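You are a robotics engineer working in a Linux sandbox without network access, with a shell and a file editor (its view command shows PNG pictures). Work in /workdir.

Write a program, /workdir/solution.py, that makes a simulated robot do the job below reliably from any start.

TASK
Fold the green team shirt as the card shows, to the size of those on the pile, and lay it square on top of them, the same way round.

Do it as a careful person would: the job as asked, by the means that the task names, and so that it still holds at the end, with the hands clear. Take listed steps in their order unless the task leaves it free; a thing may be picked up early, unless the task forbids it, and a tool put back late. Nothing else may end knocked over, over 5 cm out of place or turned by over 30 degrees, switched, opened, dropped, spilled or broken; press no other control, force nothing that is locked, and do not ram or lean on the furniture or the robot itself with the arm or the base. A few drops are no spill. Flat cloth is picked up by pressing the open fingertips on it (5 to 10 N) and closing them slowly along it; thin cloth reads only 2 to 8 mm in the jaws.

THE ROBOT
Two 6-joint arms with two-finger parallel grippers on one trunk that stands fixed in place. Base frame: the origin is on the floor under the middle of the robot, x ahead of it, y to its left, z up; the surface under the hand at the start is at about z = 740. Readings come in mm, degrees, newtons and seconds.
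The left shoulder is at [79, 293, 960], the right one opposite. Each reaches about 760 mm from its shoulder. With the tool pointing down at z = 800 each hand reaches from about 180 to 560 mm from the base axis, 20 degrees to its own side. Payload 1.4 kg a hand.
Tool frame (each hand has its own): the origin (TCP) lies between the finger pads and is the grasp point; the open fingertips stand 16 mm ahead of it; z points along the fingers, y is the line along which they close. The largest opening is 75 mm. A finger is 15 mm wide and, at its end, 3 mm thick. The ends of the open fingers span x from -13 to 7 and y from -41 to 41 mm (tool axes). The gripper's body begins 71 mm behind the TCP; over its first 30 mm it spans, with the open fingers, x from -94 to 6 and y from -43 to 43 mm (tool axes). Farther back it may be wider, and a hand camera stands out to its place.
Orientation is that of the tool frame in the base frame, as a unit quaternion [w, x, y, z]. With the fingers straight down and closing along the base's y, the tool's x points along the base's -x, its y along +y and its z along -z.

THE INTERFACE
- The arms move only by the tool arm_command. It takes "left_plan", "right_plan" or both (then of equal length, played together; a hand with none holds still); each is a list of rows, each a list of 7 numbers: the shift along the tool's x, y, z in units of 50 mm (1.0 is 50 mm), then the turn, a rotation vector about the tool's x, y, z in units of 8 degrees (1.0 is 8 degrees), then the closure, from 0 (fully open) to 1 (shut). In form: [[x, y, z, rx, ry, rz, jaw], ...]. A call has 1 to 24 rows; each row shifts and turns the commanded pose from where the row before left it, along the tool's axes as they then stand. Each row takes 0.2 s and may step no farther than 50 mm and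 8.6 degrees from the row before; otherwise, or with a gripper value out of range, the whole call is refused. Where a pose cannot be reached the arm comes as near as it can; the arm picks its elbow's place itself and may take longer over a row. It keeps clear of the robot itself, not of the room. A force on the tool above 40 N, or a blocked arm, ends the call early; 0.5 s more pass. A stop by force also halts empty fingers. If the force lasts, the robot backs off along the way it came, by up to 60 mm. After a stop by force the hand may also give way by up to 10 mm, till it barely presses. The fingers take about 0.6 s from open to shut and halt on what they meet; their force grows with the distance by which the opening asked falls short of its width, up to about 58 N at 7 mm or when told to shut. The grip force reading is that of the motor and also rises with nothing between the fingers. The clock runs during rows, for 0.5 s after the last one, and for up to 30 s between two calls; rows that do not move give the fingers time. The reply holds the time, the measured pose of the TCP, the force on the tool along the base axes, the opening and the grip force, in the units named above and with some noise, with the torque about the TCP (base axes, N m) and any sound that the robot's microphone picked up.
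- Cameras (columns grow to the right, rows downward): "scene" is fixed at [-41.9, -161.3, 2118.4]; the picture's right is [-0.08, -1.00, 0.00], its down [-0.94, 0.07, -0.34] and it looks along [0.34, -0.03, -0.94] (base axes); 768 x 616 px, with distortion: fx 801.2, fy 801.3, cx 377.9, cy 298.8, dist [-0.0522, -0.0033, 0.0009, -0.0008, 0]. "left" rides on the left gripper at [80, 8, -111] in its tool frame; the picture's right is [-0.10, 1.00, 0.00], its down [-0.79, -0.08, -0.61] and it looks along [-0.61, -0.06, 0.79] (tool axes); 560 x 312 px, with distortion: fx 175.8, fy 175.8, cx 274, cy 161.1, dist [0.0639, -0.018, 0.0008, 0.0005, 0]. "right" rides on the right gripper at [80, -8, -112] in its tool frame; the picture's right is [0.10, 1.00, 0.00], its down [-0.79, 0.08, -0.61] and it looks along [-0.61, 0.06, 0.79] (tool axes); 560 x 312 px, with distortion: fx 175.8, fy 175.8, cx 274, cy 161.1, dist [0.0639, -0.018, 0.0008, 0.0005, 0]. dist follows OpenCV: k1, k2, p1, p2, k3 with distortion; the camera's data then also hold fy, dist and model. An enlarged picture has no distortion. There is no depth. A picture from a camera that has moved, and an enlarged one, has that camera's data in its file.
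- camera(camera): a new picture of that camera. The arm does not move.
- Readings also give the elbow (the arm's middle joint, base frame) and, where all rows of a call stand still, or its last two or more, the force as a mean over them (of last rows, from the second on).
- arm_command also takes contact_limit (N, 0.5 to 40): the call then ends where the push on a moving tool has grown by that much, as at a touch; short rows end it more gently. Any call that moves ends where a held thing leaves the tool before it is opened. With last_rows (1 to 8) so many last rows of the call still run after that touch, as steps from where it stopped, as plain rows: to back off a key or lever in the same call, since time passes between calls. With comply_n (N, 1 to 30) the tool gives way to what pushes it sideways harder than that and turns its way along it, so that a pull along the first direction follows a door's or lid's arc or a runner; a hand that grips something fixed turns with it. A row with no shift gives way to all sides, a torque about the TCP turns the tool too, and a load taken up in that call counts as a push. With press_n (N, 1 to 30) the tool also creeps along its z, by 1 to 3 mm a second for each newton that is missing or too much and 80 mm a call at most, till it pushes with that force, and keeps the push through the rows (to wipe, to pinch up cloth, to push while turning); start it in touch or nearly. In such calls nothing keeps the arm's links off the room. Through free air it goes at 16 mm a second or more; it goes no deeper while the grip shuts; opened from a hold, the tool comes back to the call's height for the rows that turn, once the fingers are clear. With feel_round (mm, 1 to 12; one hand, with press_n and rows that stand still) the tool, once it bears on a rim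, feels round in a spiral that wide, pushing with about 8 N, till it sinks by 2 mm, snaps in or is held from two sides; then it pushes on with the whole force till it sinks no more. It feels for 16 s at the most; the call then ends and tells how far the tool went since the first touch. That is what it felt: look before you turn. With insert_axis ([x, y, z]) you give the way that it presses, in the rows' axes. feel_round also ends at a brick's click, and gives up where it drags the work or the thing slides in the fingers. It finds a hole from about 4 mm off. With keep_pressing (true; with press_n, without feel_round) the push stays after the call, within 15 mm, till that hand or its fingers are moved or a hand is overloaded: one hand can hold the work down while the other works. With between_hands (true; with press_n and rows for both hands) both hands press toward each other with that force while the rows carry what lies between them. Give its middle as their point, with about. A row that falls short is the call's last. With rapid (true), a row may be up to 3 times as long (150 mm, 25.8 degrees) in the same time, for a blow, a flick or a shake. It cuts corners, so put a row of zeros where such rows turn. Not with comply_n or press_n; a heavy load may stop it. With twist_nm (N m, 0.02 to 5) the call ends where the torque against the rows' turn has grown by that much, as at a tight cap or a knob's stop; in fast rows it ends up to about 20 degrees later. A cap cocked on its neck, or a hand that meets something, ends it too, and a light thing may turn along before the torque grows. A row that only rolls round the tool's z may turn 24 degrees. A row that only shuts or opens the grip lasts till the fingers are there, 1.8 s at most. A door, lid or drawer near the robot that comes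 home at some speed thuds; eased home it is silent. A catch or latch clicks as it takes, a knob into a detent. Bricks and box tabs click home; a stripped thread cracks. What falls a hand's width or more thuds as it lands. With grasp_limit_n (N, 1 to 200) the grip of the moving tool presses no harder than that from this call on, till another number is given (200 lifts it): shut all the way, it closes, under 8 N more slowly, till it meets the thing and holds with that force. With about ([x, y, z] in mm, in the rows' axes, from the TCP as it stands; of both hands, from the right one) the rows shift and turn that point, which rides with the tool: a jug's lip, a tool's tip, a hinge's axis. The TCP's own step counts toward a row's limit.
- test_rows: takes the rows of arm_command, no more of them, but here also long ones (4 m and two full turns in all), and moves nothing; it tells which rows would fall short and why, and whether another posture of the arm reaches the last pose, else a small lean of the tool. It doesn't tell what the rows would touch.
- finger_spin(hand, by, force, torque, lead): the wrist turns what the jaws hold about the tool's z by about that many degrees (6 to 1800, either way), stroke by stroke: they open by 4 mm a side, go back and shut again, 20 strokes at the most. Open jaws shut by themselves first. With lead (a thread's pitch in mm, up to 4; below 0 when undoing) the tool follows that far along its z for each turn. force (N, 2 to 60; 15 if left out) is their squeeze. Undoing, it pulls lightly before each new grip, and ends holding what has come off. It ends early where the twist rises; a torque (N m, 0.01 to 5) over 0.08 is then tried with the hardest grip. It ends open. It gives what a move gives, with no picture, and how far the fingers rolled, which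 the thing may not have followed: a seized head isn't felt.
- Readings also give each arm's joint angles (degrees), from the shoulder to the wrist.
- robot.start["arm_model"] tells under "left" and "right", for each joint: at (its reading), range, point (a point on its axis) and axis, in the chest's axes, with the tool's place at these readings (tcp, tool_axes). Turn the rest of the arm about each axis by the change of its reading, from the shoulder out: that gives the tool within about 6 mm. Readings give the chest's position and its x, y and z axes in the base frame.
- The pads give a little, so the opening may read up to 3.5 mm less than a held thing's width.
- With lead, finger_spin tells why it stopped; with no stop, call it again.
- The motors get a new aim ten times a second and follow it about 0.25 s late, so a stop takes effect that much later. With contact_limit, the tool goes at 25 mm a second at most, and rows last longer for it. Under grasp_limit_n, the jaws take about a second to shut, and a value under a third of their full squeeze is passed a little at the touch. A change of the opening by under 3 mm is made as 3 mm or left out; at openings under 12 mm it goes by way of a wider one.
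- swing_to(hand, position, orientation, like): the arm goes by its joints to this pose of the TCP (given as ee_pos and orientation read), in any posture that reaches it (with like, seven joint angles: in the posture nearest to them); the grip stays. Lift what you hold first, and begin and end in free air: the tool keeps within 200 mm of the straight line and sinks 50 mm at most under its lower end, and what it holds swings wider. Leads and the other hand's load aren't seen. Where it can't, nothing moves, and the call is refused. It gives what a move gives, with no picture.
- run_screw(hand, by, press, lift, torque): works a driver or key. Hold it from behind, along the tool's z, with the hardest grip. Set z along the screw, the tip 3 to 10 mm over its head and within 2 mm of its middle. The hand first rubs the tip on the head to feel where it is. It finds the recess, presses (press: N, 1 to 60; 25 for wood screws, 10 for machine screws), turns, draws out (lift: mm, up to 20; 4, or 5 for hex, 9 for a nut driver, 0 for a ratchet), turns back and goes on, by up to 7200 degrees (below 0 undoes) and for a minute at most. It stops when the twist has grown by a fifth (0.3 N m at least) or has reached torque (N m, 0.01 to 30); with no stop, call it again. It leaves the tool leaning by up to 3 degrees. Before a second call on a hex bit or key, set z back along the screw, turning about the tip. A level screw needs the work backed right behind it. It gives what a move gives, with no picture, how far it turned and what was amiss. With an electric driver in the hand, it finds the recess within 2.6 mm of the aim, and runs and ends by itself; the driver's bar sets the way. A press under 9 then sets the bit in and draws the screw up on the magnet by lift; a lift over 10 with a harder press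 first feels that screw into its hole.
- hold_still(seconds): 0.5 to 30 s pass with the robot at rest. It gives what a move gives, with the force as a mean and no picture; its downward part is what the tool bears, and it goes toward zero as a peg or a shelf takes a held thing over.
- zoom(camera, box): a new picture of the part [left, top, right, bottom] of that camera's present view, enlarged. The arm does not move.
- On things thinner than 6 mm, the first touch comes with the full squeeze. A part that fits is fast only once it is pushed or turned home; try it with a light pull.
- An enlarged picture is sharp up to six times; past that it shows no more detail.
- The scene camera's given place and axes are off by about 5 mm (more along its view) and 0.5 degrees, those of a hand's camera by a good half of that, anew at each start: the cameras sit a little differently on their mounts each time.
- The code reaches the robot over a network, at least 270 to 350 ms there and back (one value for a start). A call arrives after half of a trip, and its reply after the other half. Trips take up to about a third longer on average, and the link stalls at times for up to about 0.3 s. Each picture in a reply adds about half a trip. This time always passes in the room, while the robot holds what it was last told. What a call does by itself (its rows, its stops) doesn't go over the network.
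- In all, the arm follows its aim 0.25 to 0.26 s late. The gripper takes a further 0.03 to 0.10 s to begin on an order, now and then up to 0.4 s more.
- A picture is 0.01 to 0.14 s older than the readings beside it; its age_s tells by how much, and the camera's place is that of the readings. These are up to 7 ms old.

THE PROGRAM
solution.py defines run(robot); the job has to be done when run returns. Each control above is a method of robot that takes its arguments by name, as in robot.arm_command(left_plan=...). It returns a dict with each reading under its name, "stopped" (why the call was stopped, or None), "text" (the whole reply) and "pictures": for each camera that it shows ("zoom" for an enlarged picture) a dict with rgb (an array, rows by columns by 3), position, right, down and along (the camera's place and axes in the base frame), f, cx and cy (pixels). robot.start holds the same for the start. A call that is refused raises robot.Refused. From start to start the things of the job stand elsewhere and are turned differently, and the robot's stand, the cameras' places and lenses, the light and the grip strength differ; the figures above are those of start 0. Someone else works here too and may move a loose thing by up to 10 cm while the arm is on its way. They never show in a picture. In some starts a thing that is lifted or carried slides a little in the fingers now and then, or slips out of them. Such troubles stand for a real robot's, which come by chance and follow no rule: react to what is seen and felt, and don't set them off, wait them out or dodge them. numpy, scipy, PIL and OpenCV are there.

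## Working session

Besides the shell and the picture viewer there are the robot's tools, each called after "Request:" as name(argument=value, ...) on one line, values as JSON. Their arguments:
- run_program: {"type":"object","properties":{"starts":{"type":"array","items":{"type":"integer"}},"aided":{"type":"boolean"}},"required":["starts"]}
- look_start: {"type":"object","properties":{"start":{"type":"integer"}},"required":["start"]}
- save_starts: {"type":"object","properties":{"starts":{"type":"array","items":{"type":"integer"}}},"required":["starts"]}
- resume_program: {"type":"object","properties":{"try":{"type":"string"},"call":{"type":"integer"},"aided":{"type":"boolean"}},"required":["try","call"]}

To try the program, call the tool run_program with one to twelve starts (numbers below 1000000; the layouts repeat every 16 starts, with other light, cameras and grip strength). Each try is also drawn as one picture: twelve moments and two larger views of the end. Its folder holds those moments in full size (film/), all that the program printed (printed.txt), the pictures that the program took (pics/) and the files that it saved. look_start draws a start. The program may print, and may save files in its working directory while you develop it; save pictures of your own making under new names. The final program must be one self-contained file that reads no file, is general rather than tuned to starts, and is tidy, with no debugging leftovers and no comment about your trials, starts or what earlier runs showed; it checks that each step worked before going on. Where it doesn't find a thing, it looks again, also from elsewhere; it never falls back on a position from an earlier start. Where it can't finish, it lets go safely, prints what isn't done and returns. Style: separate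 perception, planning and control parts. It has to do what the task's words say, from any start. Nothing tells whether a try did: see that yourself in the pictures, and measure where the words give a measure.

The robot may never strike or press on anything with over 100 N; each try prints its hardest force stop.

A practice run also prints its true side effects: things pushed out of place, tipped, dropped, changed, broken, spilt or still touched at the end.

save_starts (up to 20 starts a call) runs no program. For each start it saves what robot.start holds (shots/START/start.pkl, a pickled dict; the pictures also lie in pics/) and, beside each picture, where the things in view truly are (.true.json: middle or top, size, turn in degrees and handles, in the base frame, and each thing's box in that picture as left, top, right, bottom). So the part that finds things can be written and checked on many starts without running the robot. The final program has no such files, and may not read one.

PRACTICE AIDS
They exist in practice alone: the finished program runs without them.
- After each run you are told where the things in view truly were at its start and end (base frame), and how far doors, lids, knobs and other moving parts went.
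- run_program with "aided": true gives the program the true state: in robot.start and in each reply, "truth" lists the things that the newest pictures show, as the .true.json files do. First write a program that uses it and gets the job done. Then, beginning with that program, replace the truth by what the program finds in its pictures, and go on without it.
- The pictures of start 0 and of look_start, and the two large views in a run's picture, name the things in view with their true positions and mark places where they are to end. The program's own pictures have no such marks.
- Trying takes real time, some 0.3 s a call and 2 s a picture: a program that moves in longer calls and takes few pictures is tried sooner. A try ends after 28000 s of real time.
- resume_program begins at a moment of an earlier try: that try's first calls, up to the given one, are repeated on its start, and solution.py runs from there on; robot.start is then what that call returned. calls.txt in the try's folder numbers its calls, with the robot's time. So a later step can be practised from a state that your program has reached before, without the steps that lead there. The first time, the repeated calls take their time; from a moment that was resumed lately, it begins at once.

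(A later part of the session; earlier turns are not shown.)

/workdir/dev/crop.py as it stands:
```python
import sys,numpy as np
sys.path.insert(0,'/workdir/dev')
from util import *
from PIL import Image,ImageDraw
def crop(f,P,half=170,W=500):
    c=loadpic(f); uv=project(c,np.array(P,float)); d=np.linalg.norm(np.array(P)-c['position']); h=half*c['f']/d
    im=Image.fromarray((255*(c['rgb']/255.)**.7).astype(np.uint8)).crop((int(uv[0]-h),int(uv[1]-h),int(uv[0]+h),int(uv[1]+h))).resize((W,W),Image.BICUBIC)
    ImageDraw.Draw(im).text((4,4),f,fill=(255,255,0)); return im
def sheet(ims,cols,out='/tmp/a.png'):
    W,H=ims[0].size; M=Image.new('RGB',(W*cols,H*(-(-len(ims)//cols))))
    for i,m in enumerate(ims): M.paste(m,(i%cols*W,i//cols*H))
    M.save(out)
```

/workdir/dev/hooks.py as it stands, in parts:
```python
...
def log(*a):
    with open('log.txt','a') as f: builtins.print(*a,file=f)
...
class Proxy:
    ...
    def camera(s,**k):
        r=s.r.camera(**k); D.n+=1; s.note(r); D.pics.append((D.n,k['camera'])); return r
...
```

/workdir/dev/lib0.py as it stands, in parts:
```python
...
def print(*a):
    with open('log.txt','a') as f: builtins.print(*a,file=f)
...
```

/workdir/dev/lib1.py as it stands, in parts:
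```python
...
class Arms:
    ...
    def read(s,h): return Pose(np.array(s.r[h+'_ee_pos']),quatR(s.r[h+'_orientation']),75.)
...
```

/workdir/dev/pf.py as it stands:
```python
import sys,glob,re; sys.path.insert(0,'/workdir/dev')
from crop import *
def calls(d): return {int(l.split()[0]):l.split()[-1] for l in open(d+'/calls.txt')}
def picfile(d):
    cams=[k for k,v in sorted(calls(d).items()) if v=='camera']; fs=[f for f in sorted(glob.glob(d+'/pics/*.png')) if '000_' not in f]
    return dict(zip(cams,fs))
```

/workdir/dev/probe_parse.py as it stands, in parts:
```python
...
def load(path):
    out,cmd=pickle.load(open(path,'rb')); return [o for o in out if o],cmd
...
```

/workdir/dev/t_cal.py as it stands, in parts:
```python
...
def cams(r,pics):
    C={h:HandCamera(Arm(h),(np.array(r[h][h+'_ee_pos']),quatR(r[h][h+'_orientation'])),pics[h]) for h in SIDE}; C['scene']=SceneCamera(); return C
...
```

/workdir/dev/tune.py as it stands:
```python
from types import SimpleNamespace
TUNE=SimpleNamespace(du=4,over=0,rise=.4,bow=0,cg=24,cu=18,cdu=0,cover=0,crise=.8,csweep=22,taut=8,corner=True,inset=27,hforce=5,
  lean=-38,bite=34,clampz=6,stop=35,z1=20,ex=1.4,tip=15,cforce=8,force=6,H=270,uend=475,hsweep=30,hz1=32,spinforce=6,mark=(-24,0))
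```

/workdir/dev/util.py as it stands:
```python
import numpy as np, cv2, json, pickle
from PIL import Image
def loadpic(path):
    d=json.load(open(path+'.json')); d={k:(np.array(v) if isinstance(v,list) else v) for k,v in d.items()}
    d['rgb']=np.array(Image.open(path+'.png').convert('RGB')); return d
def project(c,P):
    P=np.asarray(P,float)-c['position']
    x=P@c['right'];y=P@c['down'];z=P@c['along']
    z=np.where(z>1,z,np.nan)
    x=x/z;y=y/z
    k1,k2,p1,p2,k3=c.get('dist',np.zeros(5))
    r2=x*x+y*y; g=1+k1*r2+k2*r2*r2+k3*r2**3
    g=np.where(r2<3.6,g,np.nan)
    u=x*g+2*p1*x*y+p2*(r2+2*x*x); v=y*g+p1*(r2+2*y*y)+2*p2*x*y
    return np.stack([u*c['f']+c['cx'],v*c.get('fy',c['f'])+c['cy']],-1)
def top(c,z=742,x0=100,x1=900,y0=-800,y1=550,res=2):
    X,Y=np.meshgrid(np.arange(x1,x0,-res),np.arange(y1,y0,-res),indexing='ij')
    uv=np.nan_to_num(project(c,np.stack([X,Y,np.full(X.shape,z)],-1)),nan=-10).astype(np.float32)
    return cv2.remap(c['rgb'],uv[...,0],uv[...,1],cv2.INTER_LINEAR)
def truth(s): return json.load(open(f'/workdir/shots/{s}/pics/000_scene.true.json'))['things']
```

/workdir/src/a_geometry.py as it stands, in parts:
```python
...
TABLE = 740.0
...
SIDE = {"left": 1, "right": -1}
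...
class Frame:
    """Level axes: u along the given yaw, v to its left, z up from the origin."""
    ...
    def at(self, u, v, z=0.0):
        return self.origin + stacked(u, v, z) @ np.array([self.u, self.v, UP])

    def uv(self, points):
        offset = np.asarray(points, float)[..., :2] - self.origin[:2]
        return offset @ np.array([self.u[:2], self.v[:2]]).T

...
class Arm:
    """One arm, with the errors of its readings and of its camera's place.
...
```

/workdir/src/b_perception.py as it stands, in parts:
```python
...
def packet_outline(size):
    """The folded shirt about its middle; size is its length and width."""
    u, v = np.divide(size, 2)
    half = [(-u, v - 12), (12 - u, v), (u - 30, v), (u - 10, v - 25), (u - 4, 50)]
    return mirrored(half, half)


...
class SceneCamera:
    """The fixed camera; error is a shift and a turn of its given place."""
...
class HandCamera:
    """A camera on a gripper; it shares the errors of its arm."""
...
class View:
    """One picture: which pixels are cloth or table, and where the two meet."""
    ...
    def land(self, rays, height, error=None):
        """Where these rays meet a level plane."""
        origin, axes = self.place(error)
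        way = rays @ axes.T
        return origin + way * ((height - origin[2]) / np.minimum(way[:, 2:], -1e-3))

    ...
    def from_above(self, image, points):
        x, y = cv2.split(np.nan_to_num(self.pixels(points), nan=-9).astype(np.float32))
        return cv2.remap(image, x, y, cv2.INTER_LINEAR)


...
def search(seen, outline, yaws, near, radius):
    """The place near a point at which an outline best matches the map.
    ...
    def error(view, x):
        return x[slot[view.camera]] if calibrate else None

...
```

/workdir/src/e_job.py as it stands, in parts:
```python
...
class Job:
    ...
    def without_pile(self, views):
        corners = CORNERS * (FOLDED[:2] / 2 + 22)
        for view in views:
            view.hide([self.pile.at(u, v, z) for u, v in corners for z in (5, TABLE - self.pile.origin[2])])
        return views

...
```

View /tmp/a.png

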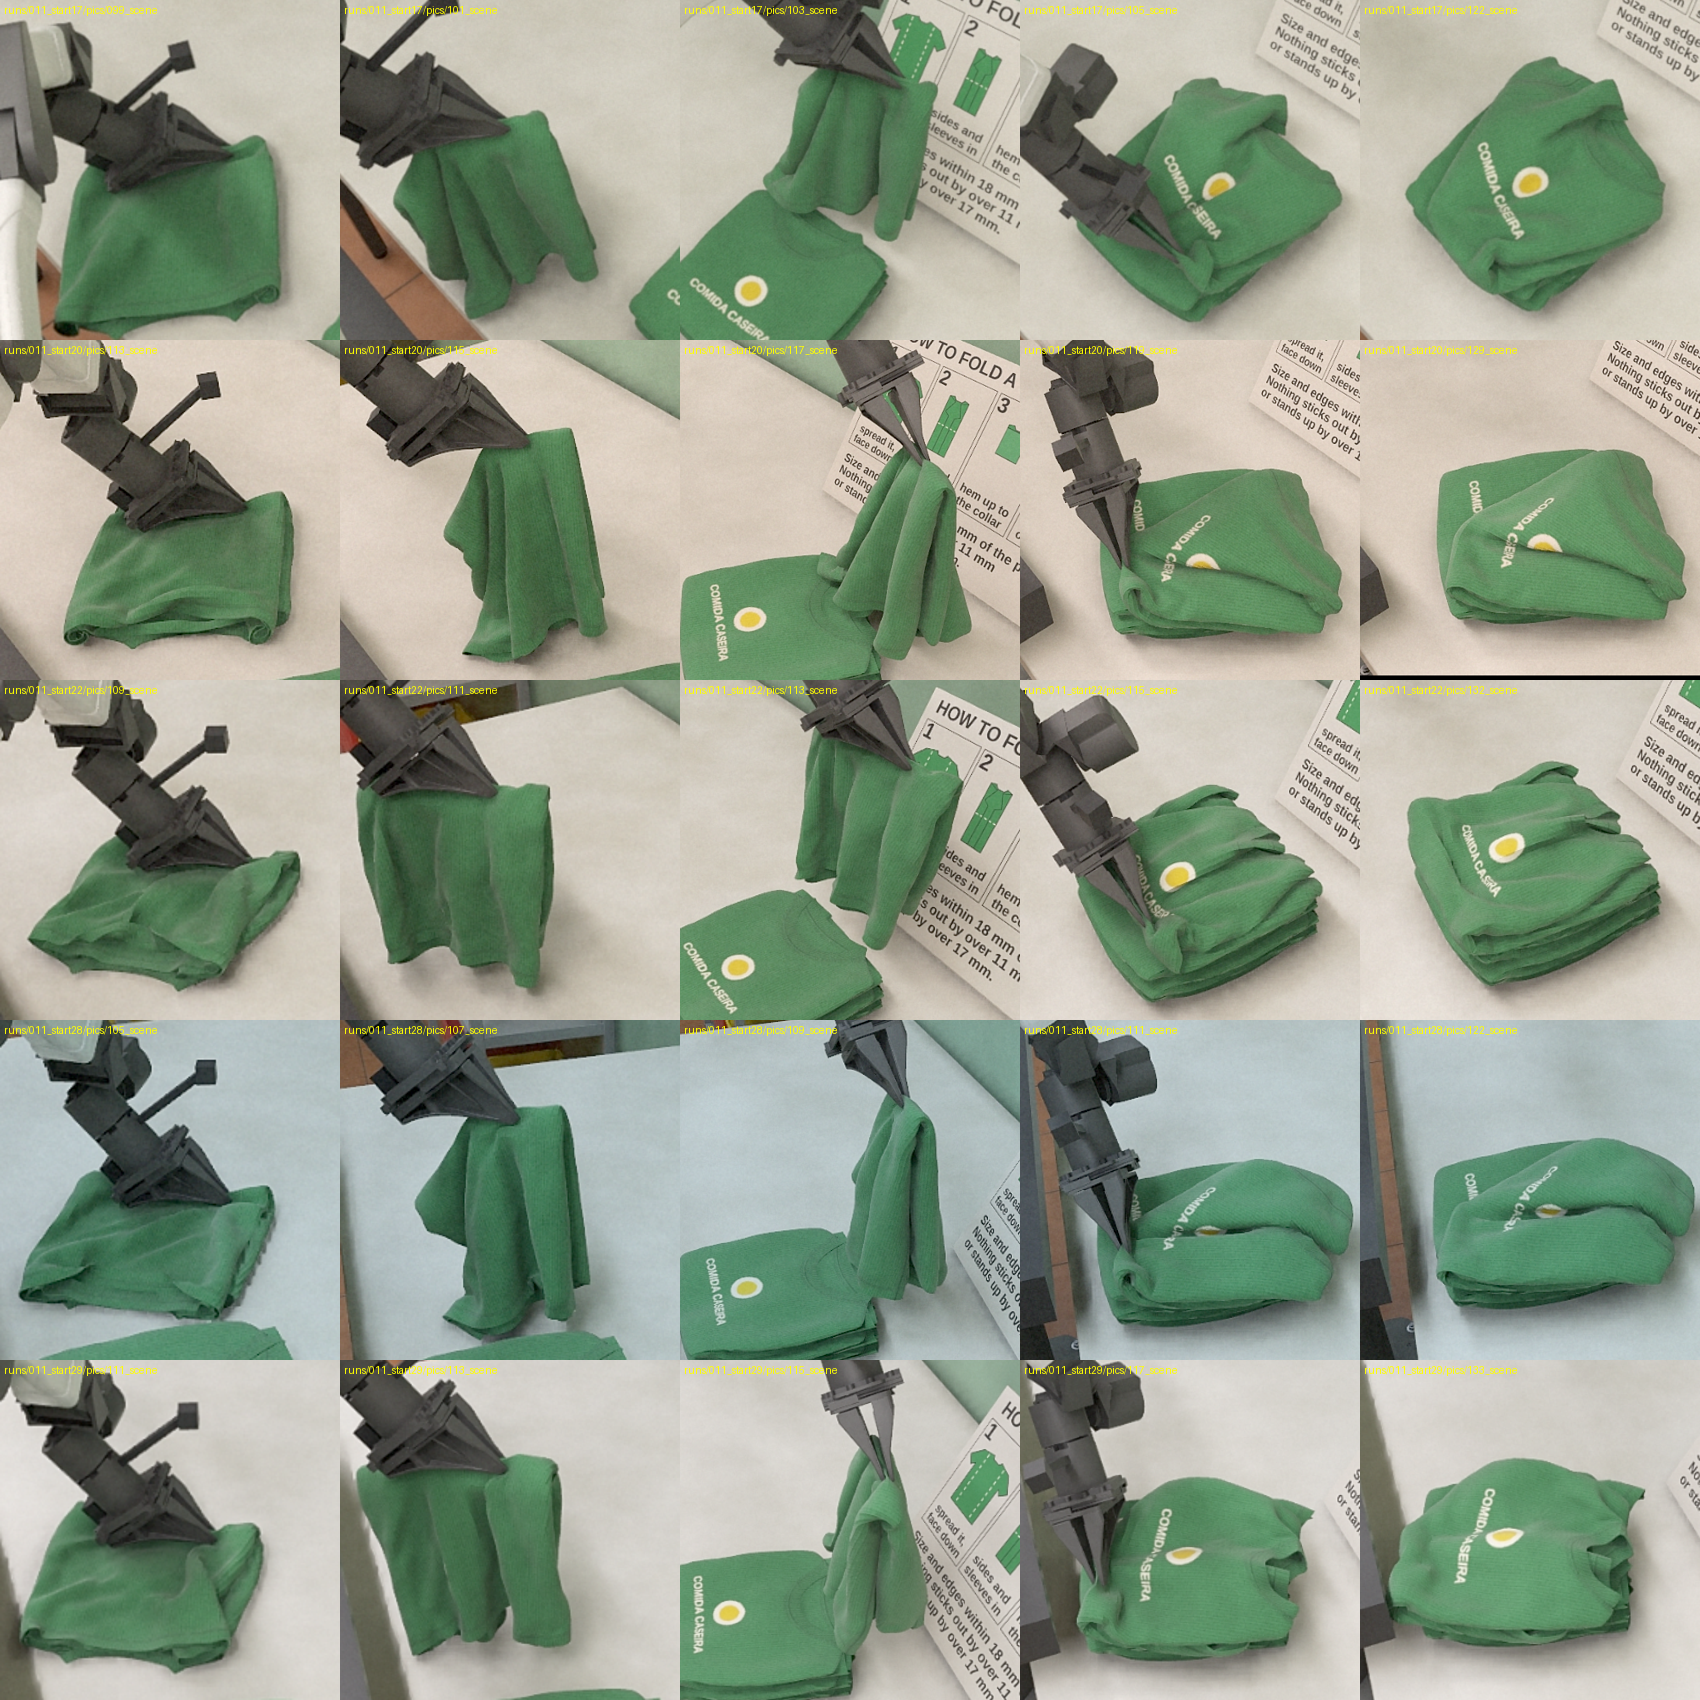

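```bash
cd /workdir; grep -n "BLADE" dev/lib*.py | head -3; python - <<'E'
import sys,glob; sys.path.insert(0,'dev')
from crop import *
ims=[]
for r,k in (('009',2),('009',18),('009',34),('009',50),('009',4),('009',36)):
    fs=sorted(glob.glob(f'runs/{r}_start{k}/pics/*scene.png'))
    L=open(f'runs/{r}_start{k}/log.txt').read()
    if 'MARK end' not in L: print('no',k); continue
    fs=fs[-7:]
    x,y=(411,-517) if k%16==2 else (355,-439)
    for f,P in zip([fs[0],fs[1],fs[2],fs[4],fs[6]],[(400,-10,800),(380,-130,900),(x+50,y-50,940),(x,y,850),(x,y,820)]): ims.append(crop(f[:-4],P,200,340))
sheet(ims[:25],5)
E
```

```text
dev/lib1.py:11:TIP=np.array([-3.,0,16]); BLADE=np.array([-50.,0,-24])
no 2
no 18
no 50
no 4
```

View /tmp/a.png

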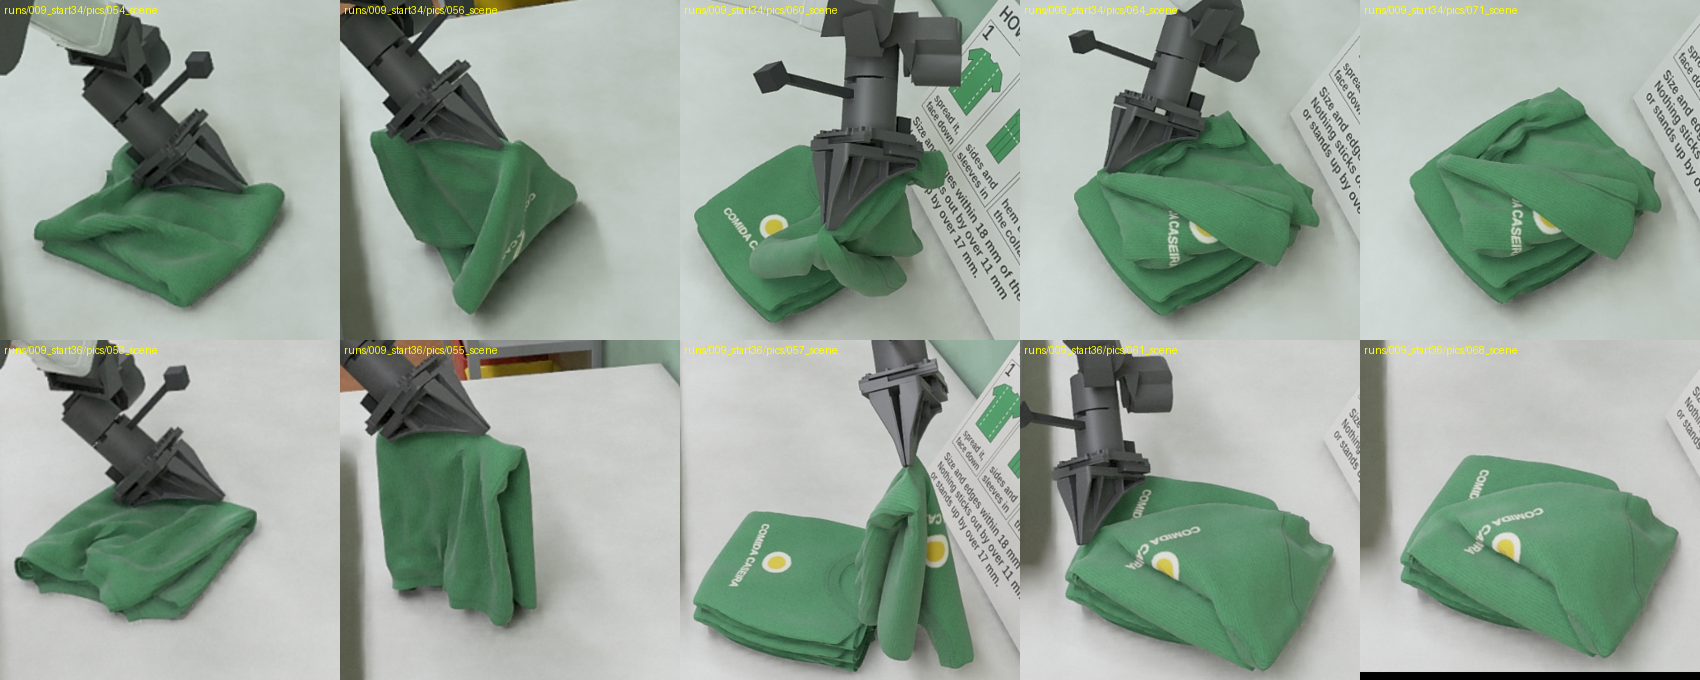

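```bash
cd /workdir; for k in 20 52; do tail -3 runs/009_start$k/log.txt | head -2 | cut -c1-700; grep -E "op=" runs/009_start$k/log.txt | tail -9 | cut -c1-150 | head -4; cat runs/009_start$k/printed.txt | tail -2 | cut -c1-600; ls runs/009_start$k; done; grep -B3 -A6 STOP runs/011_start18/log.txt | cut -c1-220; tail -12 runs/011_start29/log.txt | cut -c1-200
```

```text
  c53 t=118.3 rt=1861 right cmd=[ 330.    0. 1000.] err=[-0.5  0.7  2.2] rot=[ 0.6 -0.1  0.3] F=[-1.0, -0.5, 0.6] op=75.2 g=0.0
  c54 pic ('scene',) {'name': 'green team shirt', 'centre': [385.0, -459.0, 814.0], 'corners': [[248.0, -503.0, 818.0], [435.0, -596.0, 784.0], [530.0, -433.0, 798.0], [344.0, -330.0, 810.0]], 'top_z': 842.0, 'own_corners': [[505.0, -447.0, 797.0], [429.0, -517.0, 803.0], [430.0, -460.0, 820.0], [393.0, -539.0, 818.0]], 'lies_open': 0.27, 'neck': [477.0, -505.0, 774.0]}
  c37 t=87.6 rt=1346 right cmd=[466.  40. 811.] err=[-0.6 -0.1  2.5] rot=[ 0.2 -0.  -0.1] F=[-1.3, -2.3, 1.4] op=72.0 g=0.1
  c39 t=91.4 rt=1424 right cmd=[449.   8. 750.] err=[10.6 14.9 26.7] rot=[ 2.5 -4.   0.1] F=[0.8, 3.0, 6.3] op=4.4 g=9.8
  c41 t=95.4 rt=1517 right cmd=[ 381. -121.  967.] err=[-1.7  0.2 -2.3] rot=[-0.7  0.4  0.1] F=[1.7, 5.2, 0.4] op=4.0 g=7.6
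  c43 t=100.7 rt=1638 right cmd=[ 460. -558. 1033.] err=[0.7 2.3 0.2] rot=[0.4 0.2 0.3] F=[-2.4, 0.3, -1.8] op=3.6 g=5.6
packet 241 194 10
op [4.4] end [[-63,-108,78],[146,-99,44],[150,90,58],[-62,90,70],[139,1,34]] top 102
calls.txt
film
film.png
log.txt
pics
printed.txt
solution.py
  c57 t=118.6 rt=1844 right cmd=[ 330.    0. 1000.] err=[-1.7  0.7  1.1] rot=[0.2 0.2 0.2] F=[-6.2, -6.8, -4.9] op=75.0 g=0.1
  c58 pic ('scene',) {'name': 'green team shirt', 'centre': [369.0, -462.0, 811.0], 'corners': [[232.0, -490.0, 814.0], [411.0, -605.0, 785.0], [516.0, -410.0, 807.0], [327.0, -329.0, 828.0]], 'top_z': 846.0, 'own_corners': [[501.0, -434.0, 796.0], [412.0, -593.0, 779.0], [423.0, -458.0, 812.0], [361.0, -544.0, 812.0]], 'lies_open': 0.28, 'neck': [463.0, -520.0, 777.0]}
  c41 t=88.5 rt=1347 right cmd=[479.  38. 808.] err=[-0.6 -0.7  2.1] rot=[ 0.2  0.1 -0.5] F=[0.7, 0.7, 1.3] op=66.0 g=0.1
  c43 t=92.3 rt=1417 right cmd=[462.  10. 747.] err=[11.  12.9 24.5] rot=[ 2.8 -3.9 -0.2] F=[0.9, 3.6, 4.3] op=6.4 g=13.7
  c45 t=96.2 rt=1511 right cmd=[ 384. -122.  971.] err=[-1.1 -0.3 -2.5] rot=[-0.4  0.4 -0.2] F=[2.2, 4.9, 0.6] op=6.2 g=12.6
  c47 t=101.4 rt=1643 right cmd=[ 454. -556. 1038.] err=[-0.7  1.8 -0.1] rot=[0.4 0.8 0.4] F=[-8.8, 1.7, -3.2] op=4.0 g=54.8
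packet 239 194 6
op [6.4] end [[-83,-104,74],[129,-118,45],[127,103,67],[-78,83,88],[134,-18,37]] top 106
calls.txt
film
film.png
log.txt
pics
printed.txt
solution.py
find_strip c56-63 cpu 0.2 -> x 224, y 12, turned -3.2 size [ 72.7  82.9 145.4 159.6] doubt [0.6 3.8 0.4] support [128  52   0   0   1  14  17   0   0  49  70 173 136]
    true own [[25,-84,12],[37,0,15],[377,-54,13],[382,-10,27],[488,-34,2]] top 37 corners [[15,-143,8],[471,-146,7],[486,62,5],[14,66,11],[488,-34,2]] top 37
   test every row is in reach
   STOP None ['left hand out of reach, approached as far as the arm can: row 6 (row 6: the arm would meet the other arm; short by 13.0 mm and 0.0 degrees)']
  c65 t=118.8 rt=817 left n=6 room=25 at=[233.  55. 797.] [-93.  19.   0.] err=[0. 0. 0.] F=[0.5, 0.2, 0.6] op=48.2
  c65 t=118.8 rt=817 right n=6 room=9 at=[ 226. -102.  787.] [87. 19.  0.] err=[0. 0. 0.] F=[0.3, 0.4, 2.0] op=47.8
  c66 t=121.7 rt=822 left n=10 room=26 at=[233.  56. 911.] [-93.  19.  -0.] err=[ 0.3  0.5 -1.5] F=[-0.5, 1.1, -4.4] op=48.2
  c66 t=121.7 rt=822 right n=10 room=10 at=[ 225. -104.  910.] [87. 19.  0.] err=[-0.7 -2.1 -3.3] F=[1.4, 2.3, -1.3] op=47.8
  c101 t=190.2 rt=1531 right n=5 room=2 at=[ 204. -374.  841.] [ 76. -38. -16.] err=[ 2.6 -0.5  2.4] F=[2.4, -0.5, -1.3] op=5.2
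laid_print c104-104 cpu 0.0 -> x 303, y -381, turned -35.7 z 833
    print at [-10.5 -26.3] -22.2 true [[-135,-89,29],[74,-127,6],[148,51,0],[-43,94,9],[88,-69,27]] top 48 [[148,45,0],[41,-98,2],[-6,8,18],[-21,-37,24],[88,-69,27]] top 48
  c105 t=193.5 rt=1569 right n=5 room=2 at=[ 204. -374.  841.] [ 77. -38. -16.] err=[ 2.6 -0.5  2.3] F=[0.4, 0.1, -0.8] op=5.2
  c107 t=196.6 rt=1594 right n=9 room=4 at=[ 208. -376.  936.] [ 76. -38. -15.] err=[-2.9  0.1  0.7] F=[-0.7, 1.6, -1.4] op=25.2
  c109 t=199.4 rt=1620 right n=7 room=9 at=[ 293. -378.  991.] [ 26. -10. -16.] err=[-1.6  1.2  1.3] F=[-3.9, 0.2, -3.0] op=75.1
  c111 t=202.7 rt=1657 right n=10 room=8 at=[ 296. -281. 1017.] [-40.  -4.  16.] err=[ 0.1  1.8 -1.5] F=[3.8, -0.2, 0.8] op=75.1
  c113 t=206.1 rt=1693 right n=10 room=2 at=[ 327.   -2. 1001.] [30. 10.  0.] err=[-2.8 -1.8  1.4] F=[-6.2, -7.5, -4.9] op=75.1
laid_print c114-114 cpu 0.0 -> x 297, y -384, turned -35.5 z 836
    print at [-15.4 -31. ] -22.0 true [[-140,-94,24],[74,-128,3],[149,49,-1],[-43,94,9],[88,-71,24]] top 45 [[148,44,0],[40,-99,1],[-4,8,18],[-20,-37,24],[88,-71,24]] top 45
check_result c108-114 cpu 0.1 -> x 297, y -384, turned -35.5 z 836
    print at [-15.4 -31. ] -22.0 true [[-140,-94,24],[74,-128,3],[149,49,-1],[-43,94,9],[88,-71,24]] top 45 [[148,44,0],[40,-99,1],[-4,8,18],[-20,-37,24],[88,-71,24]] top 45
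```

```bash
cd /workdir; python - <<'E'
import sys; sys.path.insert(0,'/workdir/dev')
from pf import *
ims=[]
for k in (16,17,20,22,28,29):
    d=f'runs/011_start{k}'; L=open(d+'/log.txt').read(); pf=picfile(d)
    n=int(re.findall(r'check_pile c\d+-(\d+)',L)[-1]); fs=[f for c,f in pf.items() if c>n and 'right' in f]
    im=Image.open(fs[0]).convert('RGB'); im=Image.fromarray((255*(np.array(im)/255.)**.65).astype(np.uint8)).resize((840,468),Image.BICUBIC); ImageDraw.Draw(im).text((4,4),fs[0],fill=(255,255,0)); ims.append(im)
sheet(ims,2)
E
```

```text
(no output)
```

View /tmp/a.png

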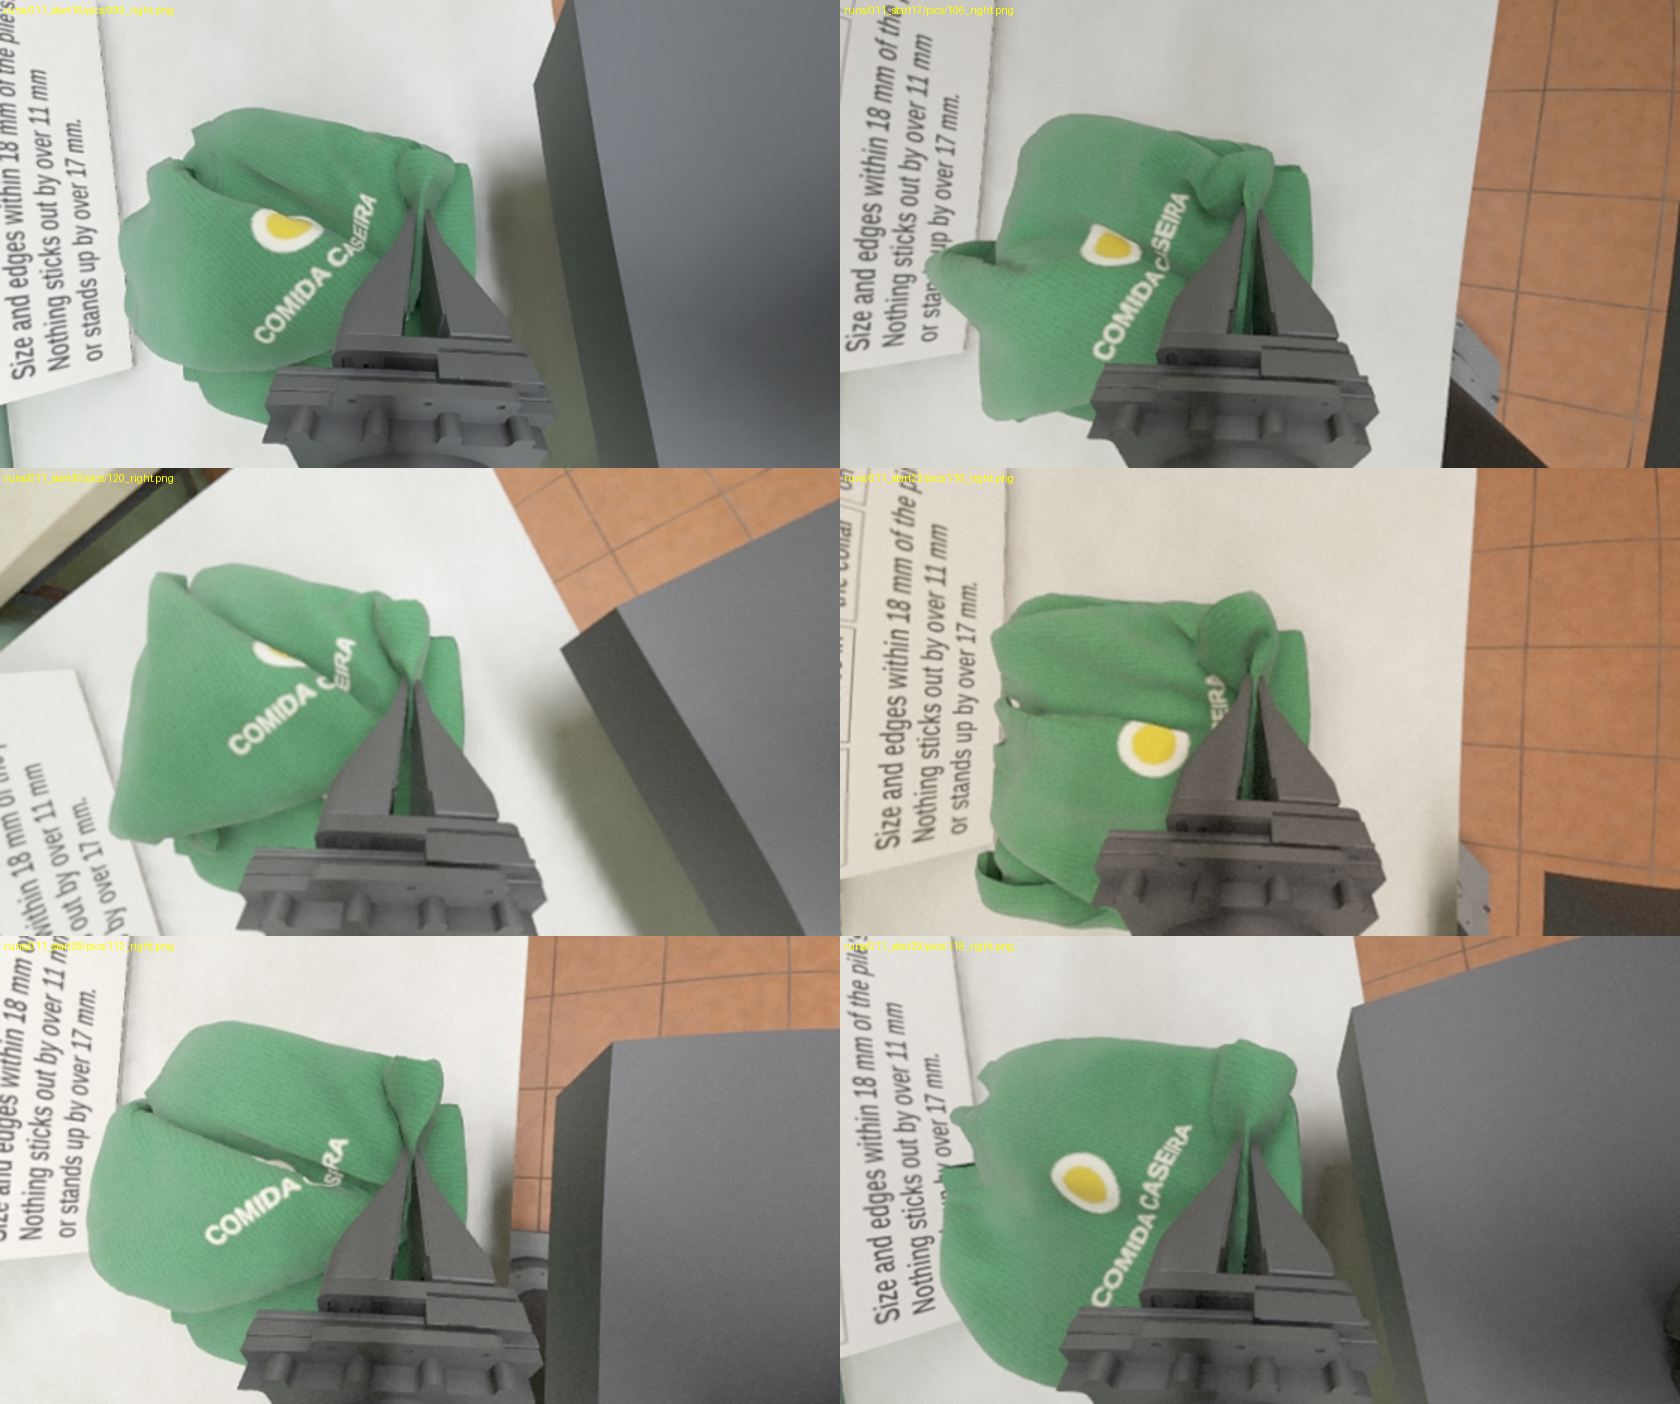

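```bash
cd /workdir; cat > solution.py <<'E'
import time,os
def run(robot):
    print(os.getcwd(),time.time()%10000)
    for i in range(12): robot.camera(camera='scene')
    print(time.time()%10000)
E
```

```text
(no output)
```

Request:
resume_program(try="011_start16", call=3, aided=true)

```text
start 16: the program ran to its end; ended at 9 s after 12 calls; force stops 0; side effects: none; picture: runs/012_start16/film.png
truly, at the start (base frame, mm): green team shirt middle [499.0, 65.0, 742.0], its own corners (two of the hem, then the upper outer ends) [[241.0, -119.0, 742.0], [238.0, 246.0, 743.0], [624.0, 341.0, 743.0], [628.0, -208.0, 743.0]], the middle of its top edge [723.0, 67.0, 742.0], 100% lying open; folded team shirt middle [334.0, -324.0, 792.0], turned -103.0 degrees; folded team shirt middle [335.0, -340.0, 771.0], turned -101.0 degrees; folded team shirt middle [342.0, -333.0, 750.0], turned -104.0 degrees
truly, at the end (base frame, mm): green team shirt middle [499.0, 65.0, 742.0], its own corners (two of the hem, then the upper outer ends) [[241.0, -119.0, 742.0], [238.0, 246.0, 743.0], [624.0, 341.0, 743.0], [628.0, -208.0, 743.0]], the middle of its top edge [723.0, 67.0, 742.0], 100% lying open; folded team shirt middle [334.0, -324.0, 792.0], turned -103.0 degrees; folded team shirt middle [335.0, -340.0, 771.0], turned -101.0 degrees; folded team shirt middle [342.0, -333.0, 750.0], turned -104.0 degrees
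/workdir/runs/012_start16 4147.701400279999
4171.874207496643
```

Request:
resume_program(try="011_start17", call=3, aided=true)

```text
start 17: the program ran to its end; ended at 10 s after 12 calls; force stops 0; side effects: none; picture: runs/013_start17/film.png
truly, at the start (base frame, mm): green team shirt middle [518.0, 131.0, 742.0], its own corners (two of the hem, then the upper outer ends) [[255.0, -47.0, 742.0], [261.0, 318.0, 743.0], [649.0, 403.0, 743.0], [640.0, -146.0, 743.0]], the middle of its top edge [742.0, 127.0, 742.0], 100% lying open; folded team shirt middle [454.0, -311.0, 792.0], turned -87.0 degrees; folded team shirt middle [461.0, -314.0, 771.0], turned -86.0 degrees; folded team shirt middle [465.0, -310.0, 750.0], turned -88.0 degrees
truly, at the end (base frame, mm): green team shirt middle [518.0, 131.0, 742.0], its own corners (two of the hem, then the upper outer ends) [[255.0, -47.0, 742.0], [261.0, 318.0, 743.0], [649.0, 403.0, 743.0], [640.0, -146.0, 743.0]], the middle of its top edge [742.0, 127.0, 742.0], 100% lying open; folded team shirt middle [454.0, -311.0, 792.0], turned -87.0 degrees; folded team shirt middle [461.0, -314.0, 771.0], turned -86.0 degrees; folded team shirt middle [465.0, -310.0, 750.0], turned -88.0 degrees
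/workdir/runs/013_start17 4222.433953285217
4247.956919908524
```

```bash
cd /workdir; cat > dev/replay.py <<'E'
import sys,glob,re,pickle,json,os; sys.path.insert(0,'/workdir/dev')
from pf import *
exec(''.join(open(f).read() for f in sorted(glob.glob('/workdir/src/[a-e]_*.py'))+['/workdir/dev/tune.py']))
np.set_printoptions(precision=1,suppress=True,linewidth=220)
class Run:
    def __init__(s,d):
        s.d=d; s.L=open(d+'/log.txt').read(); s.pf=picfile(d); st=pickle.load(open(d+'/state.pkl','rb'))
        s.arms={h:Arm(h) for h in SIDE}; s.cams={'scene':SceneCamera()}; s.cams['scene'].error[:]=st['errors']['scene']
        for h in SIDE:
            s.arms[h].error[:]=st['errors'][h]; c=HandCamera.__new__(HandCamera); c.arm=s.arms[h]; c.error=c.arm.error; c.offset,c.axes=st['mounts'][h]; s.cams[h]=c
        s.pile=st['pile'] and Frame(st['pile'][0],st['pile'][1],st['pile'][0][2])
    def steps(s,name):
        out=[]
        for m in re.finditer(name+r' c(\d+)-(\d+).*?-> (.*)',s.L):
            g=re.search(r'x (-?\d+), y (-?\d+), turned (-?[\d.]+)',m.group(3))
            out.append((int(m.group(1)),int(m.group(2)),g and Frame([float(g.group(1)),float(g.group(2))],float(g.group(3))),m.group(3)))
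        return out
    def files(s,a,b): return [f for n,f in s.pf.items() if a<n<=b]
    def views(s,a,b,hide=True):
        V=[]
        for f in s.files(a,b):
            n=f[:-4].split('_')[-1]; v=View(s.cams['scene' if n=='zoom' else n],loadpic(f[:-4])); v.file=f; V.append(v)
        if hide: j=Job.__new__(Job); j.pile=s.pile; j.without_pile(V)
        return V
def topview(v,F,z,hu=170,hv=170,res=.8,u0=0):
    U,V=np.meshgrid(np.arange(u0+hu,u0-hu,-res),np.arange(hv,-hv,-res),indexing='ij')
    im=v.from_above(v.rgb,F.at(U,V,z-F.origin[2])); im=(255*(np.clip(im,0,255)/255.)**.7).astype(np.uint8)
    px=lambda uv:np.c_[(hv-uv[:,1])/res,(u0+hu-uv[:,0])/res]
    return np.ascontiguousarray(im),px
E
python - <<'E'
exec(open('/workdir/dev/replay.py').read())
ims=[]
for k in (16,17,20):
    R=Run(f'runs/011_start{k}')
    for a,b,F,t in (R.steps('find_packet')[0],R.steps('find_packet')[-1]):
        size=[float(x) for x in re.search(r'size \[(.*?)\]',t).group(1).split()]
        for v in R.views(a,b):
            im,px=topview(v,F,TABLE+11,150,150,1.)
            cv2.polylines(im,[px(packet_outline(size)).round().astype(np.int32)],True,(255,0,0))
            for p in px(F.uv(v.land(v.rim,TABLE+11))): cv2.circle(im,tuple(int(x) for x in np.clip(p,-9,999)),1,(0,0,255),-1)
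            ims.append(Image.fromarray(im))
sheet(ims,6)
E
```

```text
(no output)
```

View /tmp/a.png

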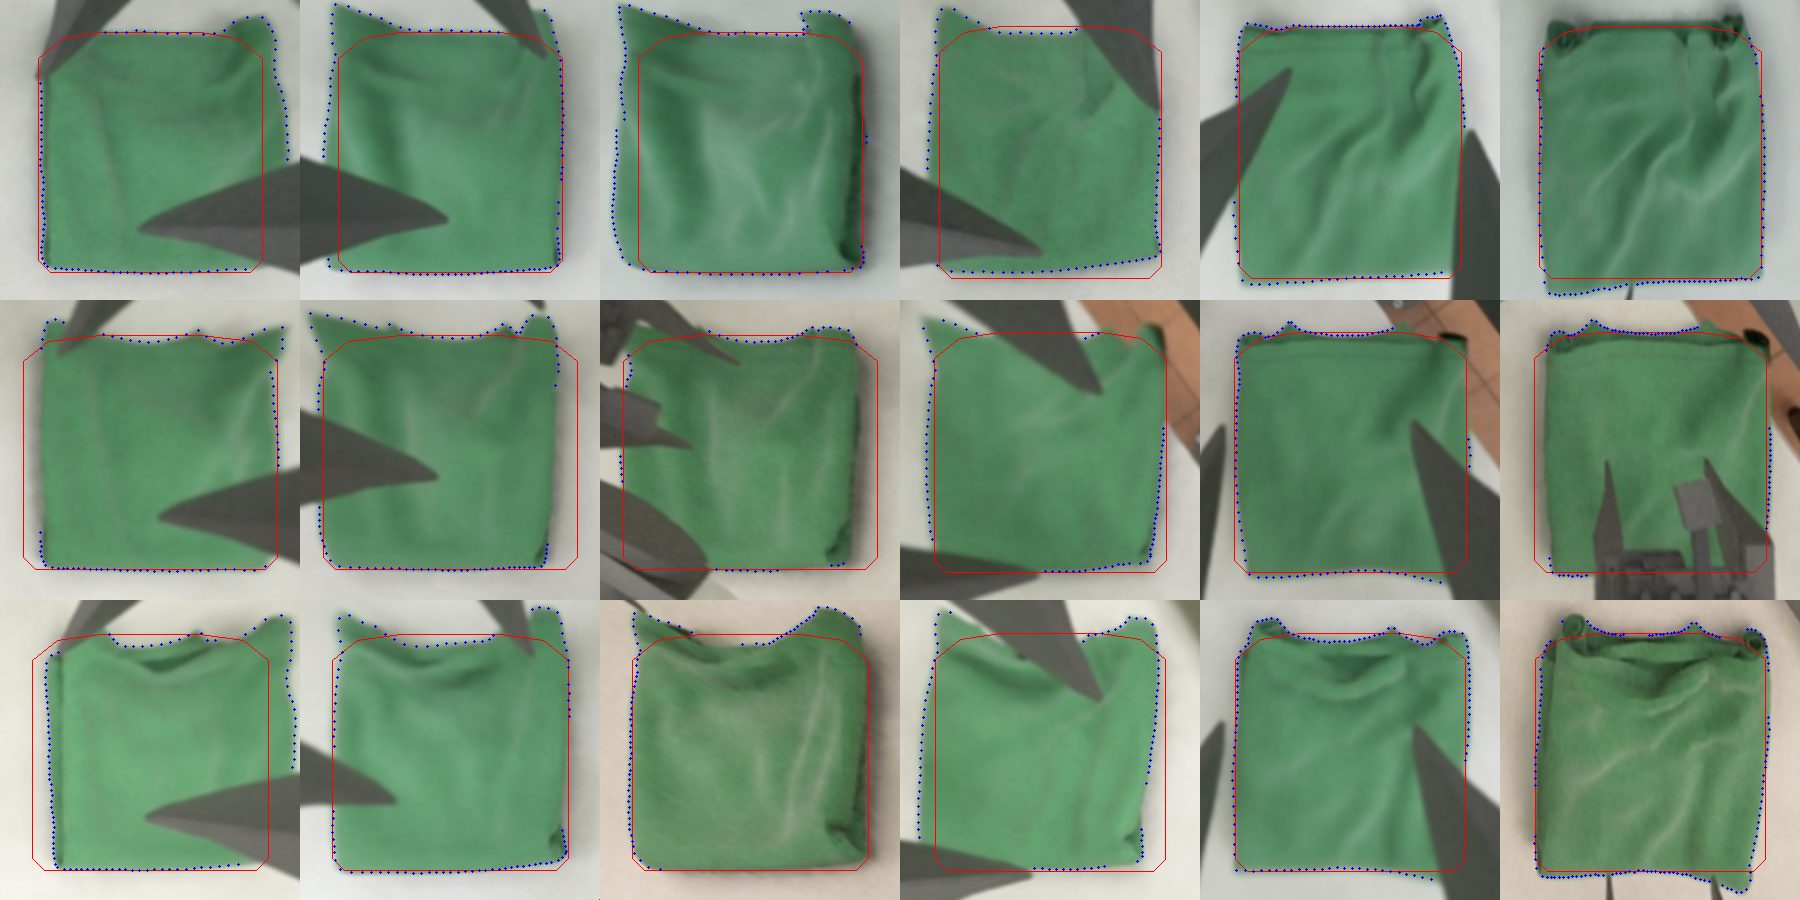

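```bash
cd /workdir; python - <<'E'
exec(open('/workdir/dev/replay.py').read())
np.set_printoptions(precision=2)
for k,vi,sg in ((17,0,1),(17,1,-1),(17,2,-1),(20,2,-1),(16,2,-1),(16,1,-1),(28,2,-1),(29,2,-1)):
    R=Run(f'runs/011_start{k}'); a,b,F,t=R.steps('find_packet')[0]; v=R.views(a,b)[vi]
    g=F.at(np.arange(-20,20,4)[:,None],sg*np.arange(80,140,4.),11)
    print(k,vi,'g',(100*v.from_above(v.greenness,g).mean(0)).round().astype(int),'pale',v.from_above(v.pale,g).mean(0).round().astype(int))
E
```

```text
17 0 g [20 20 19 20 21 21 20 15  5  2  1  1  1  1  1] pale [ 54  55  57  57  56  56  56  65  89 107 127 148 164 174 179]
17 1 g [19 19 20 21 21 19 10  3  1  1  1  1  1  1  1] pale [ 53  53  51  51  48  49  64  86 101 118 130 138 144 149 154]
17 2 g [17 20 21 21 20 18 13  5  2  2  2  2  2  2  1] pale [ 61  52  47  45  42  40  36  47  58  69  86 102 114 123 129]
20 2 g [12 14 16 20 21 21 19 17 14  4  1  1  1  1  1] pale [78 72 65 51 47 42 40 35 28 41 51 55 63 77 93]
16 2 g [18 20 22 21 19 18 22 20 12  5  2  2  2  2  2] pale [ 49  39  34  32  31  27  16  16  28  49  64  74  87  99 108]
16 1 g [21 21 20 19 19 20 20 18  7  2  1  1  1  1  1] pale [ 44  45  46  48  49  47  46  45  72  97 110 120 128 134 140]
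28 2 g [21 21 22 21 19 17 15 17 20 20 20 15  5  2  2] pale [ 38  36  31  28  28  28  30  28  27  31  30  34  63  84 104]
29 2 g [18 19 20 21 21 20 18 20 18  9  2  1  1  1  1] pale [ 60  54  50  48  46  44  40  26  24  40  71  84  96 112 127]
```

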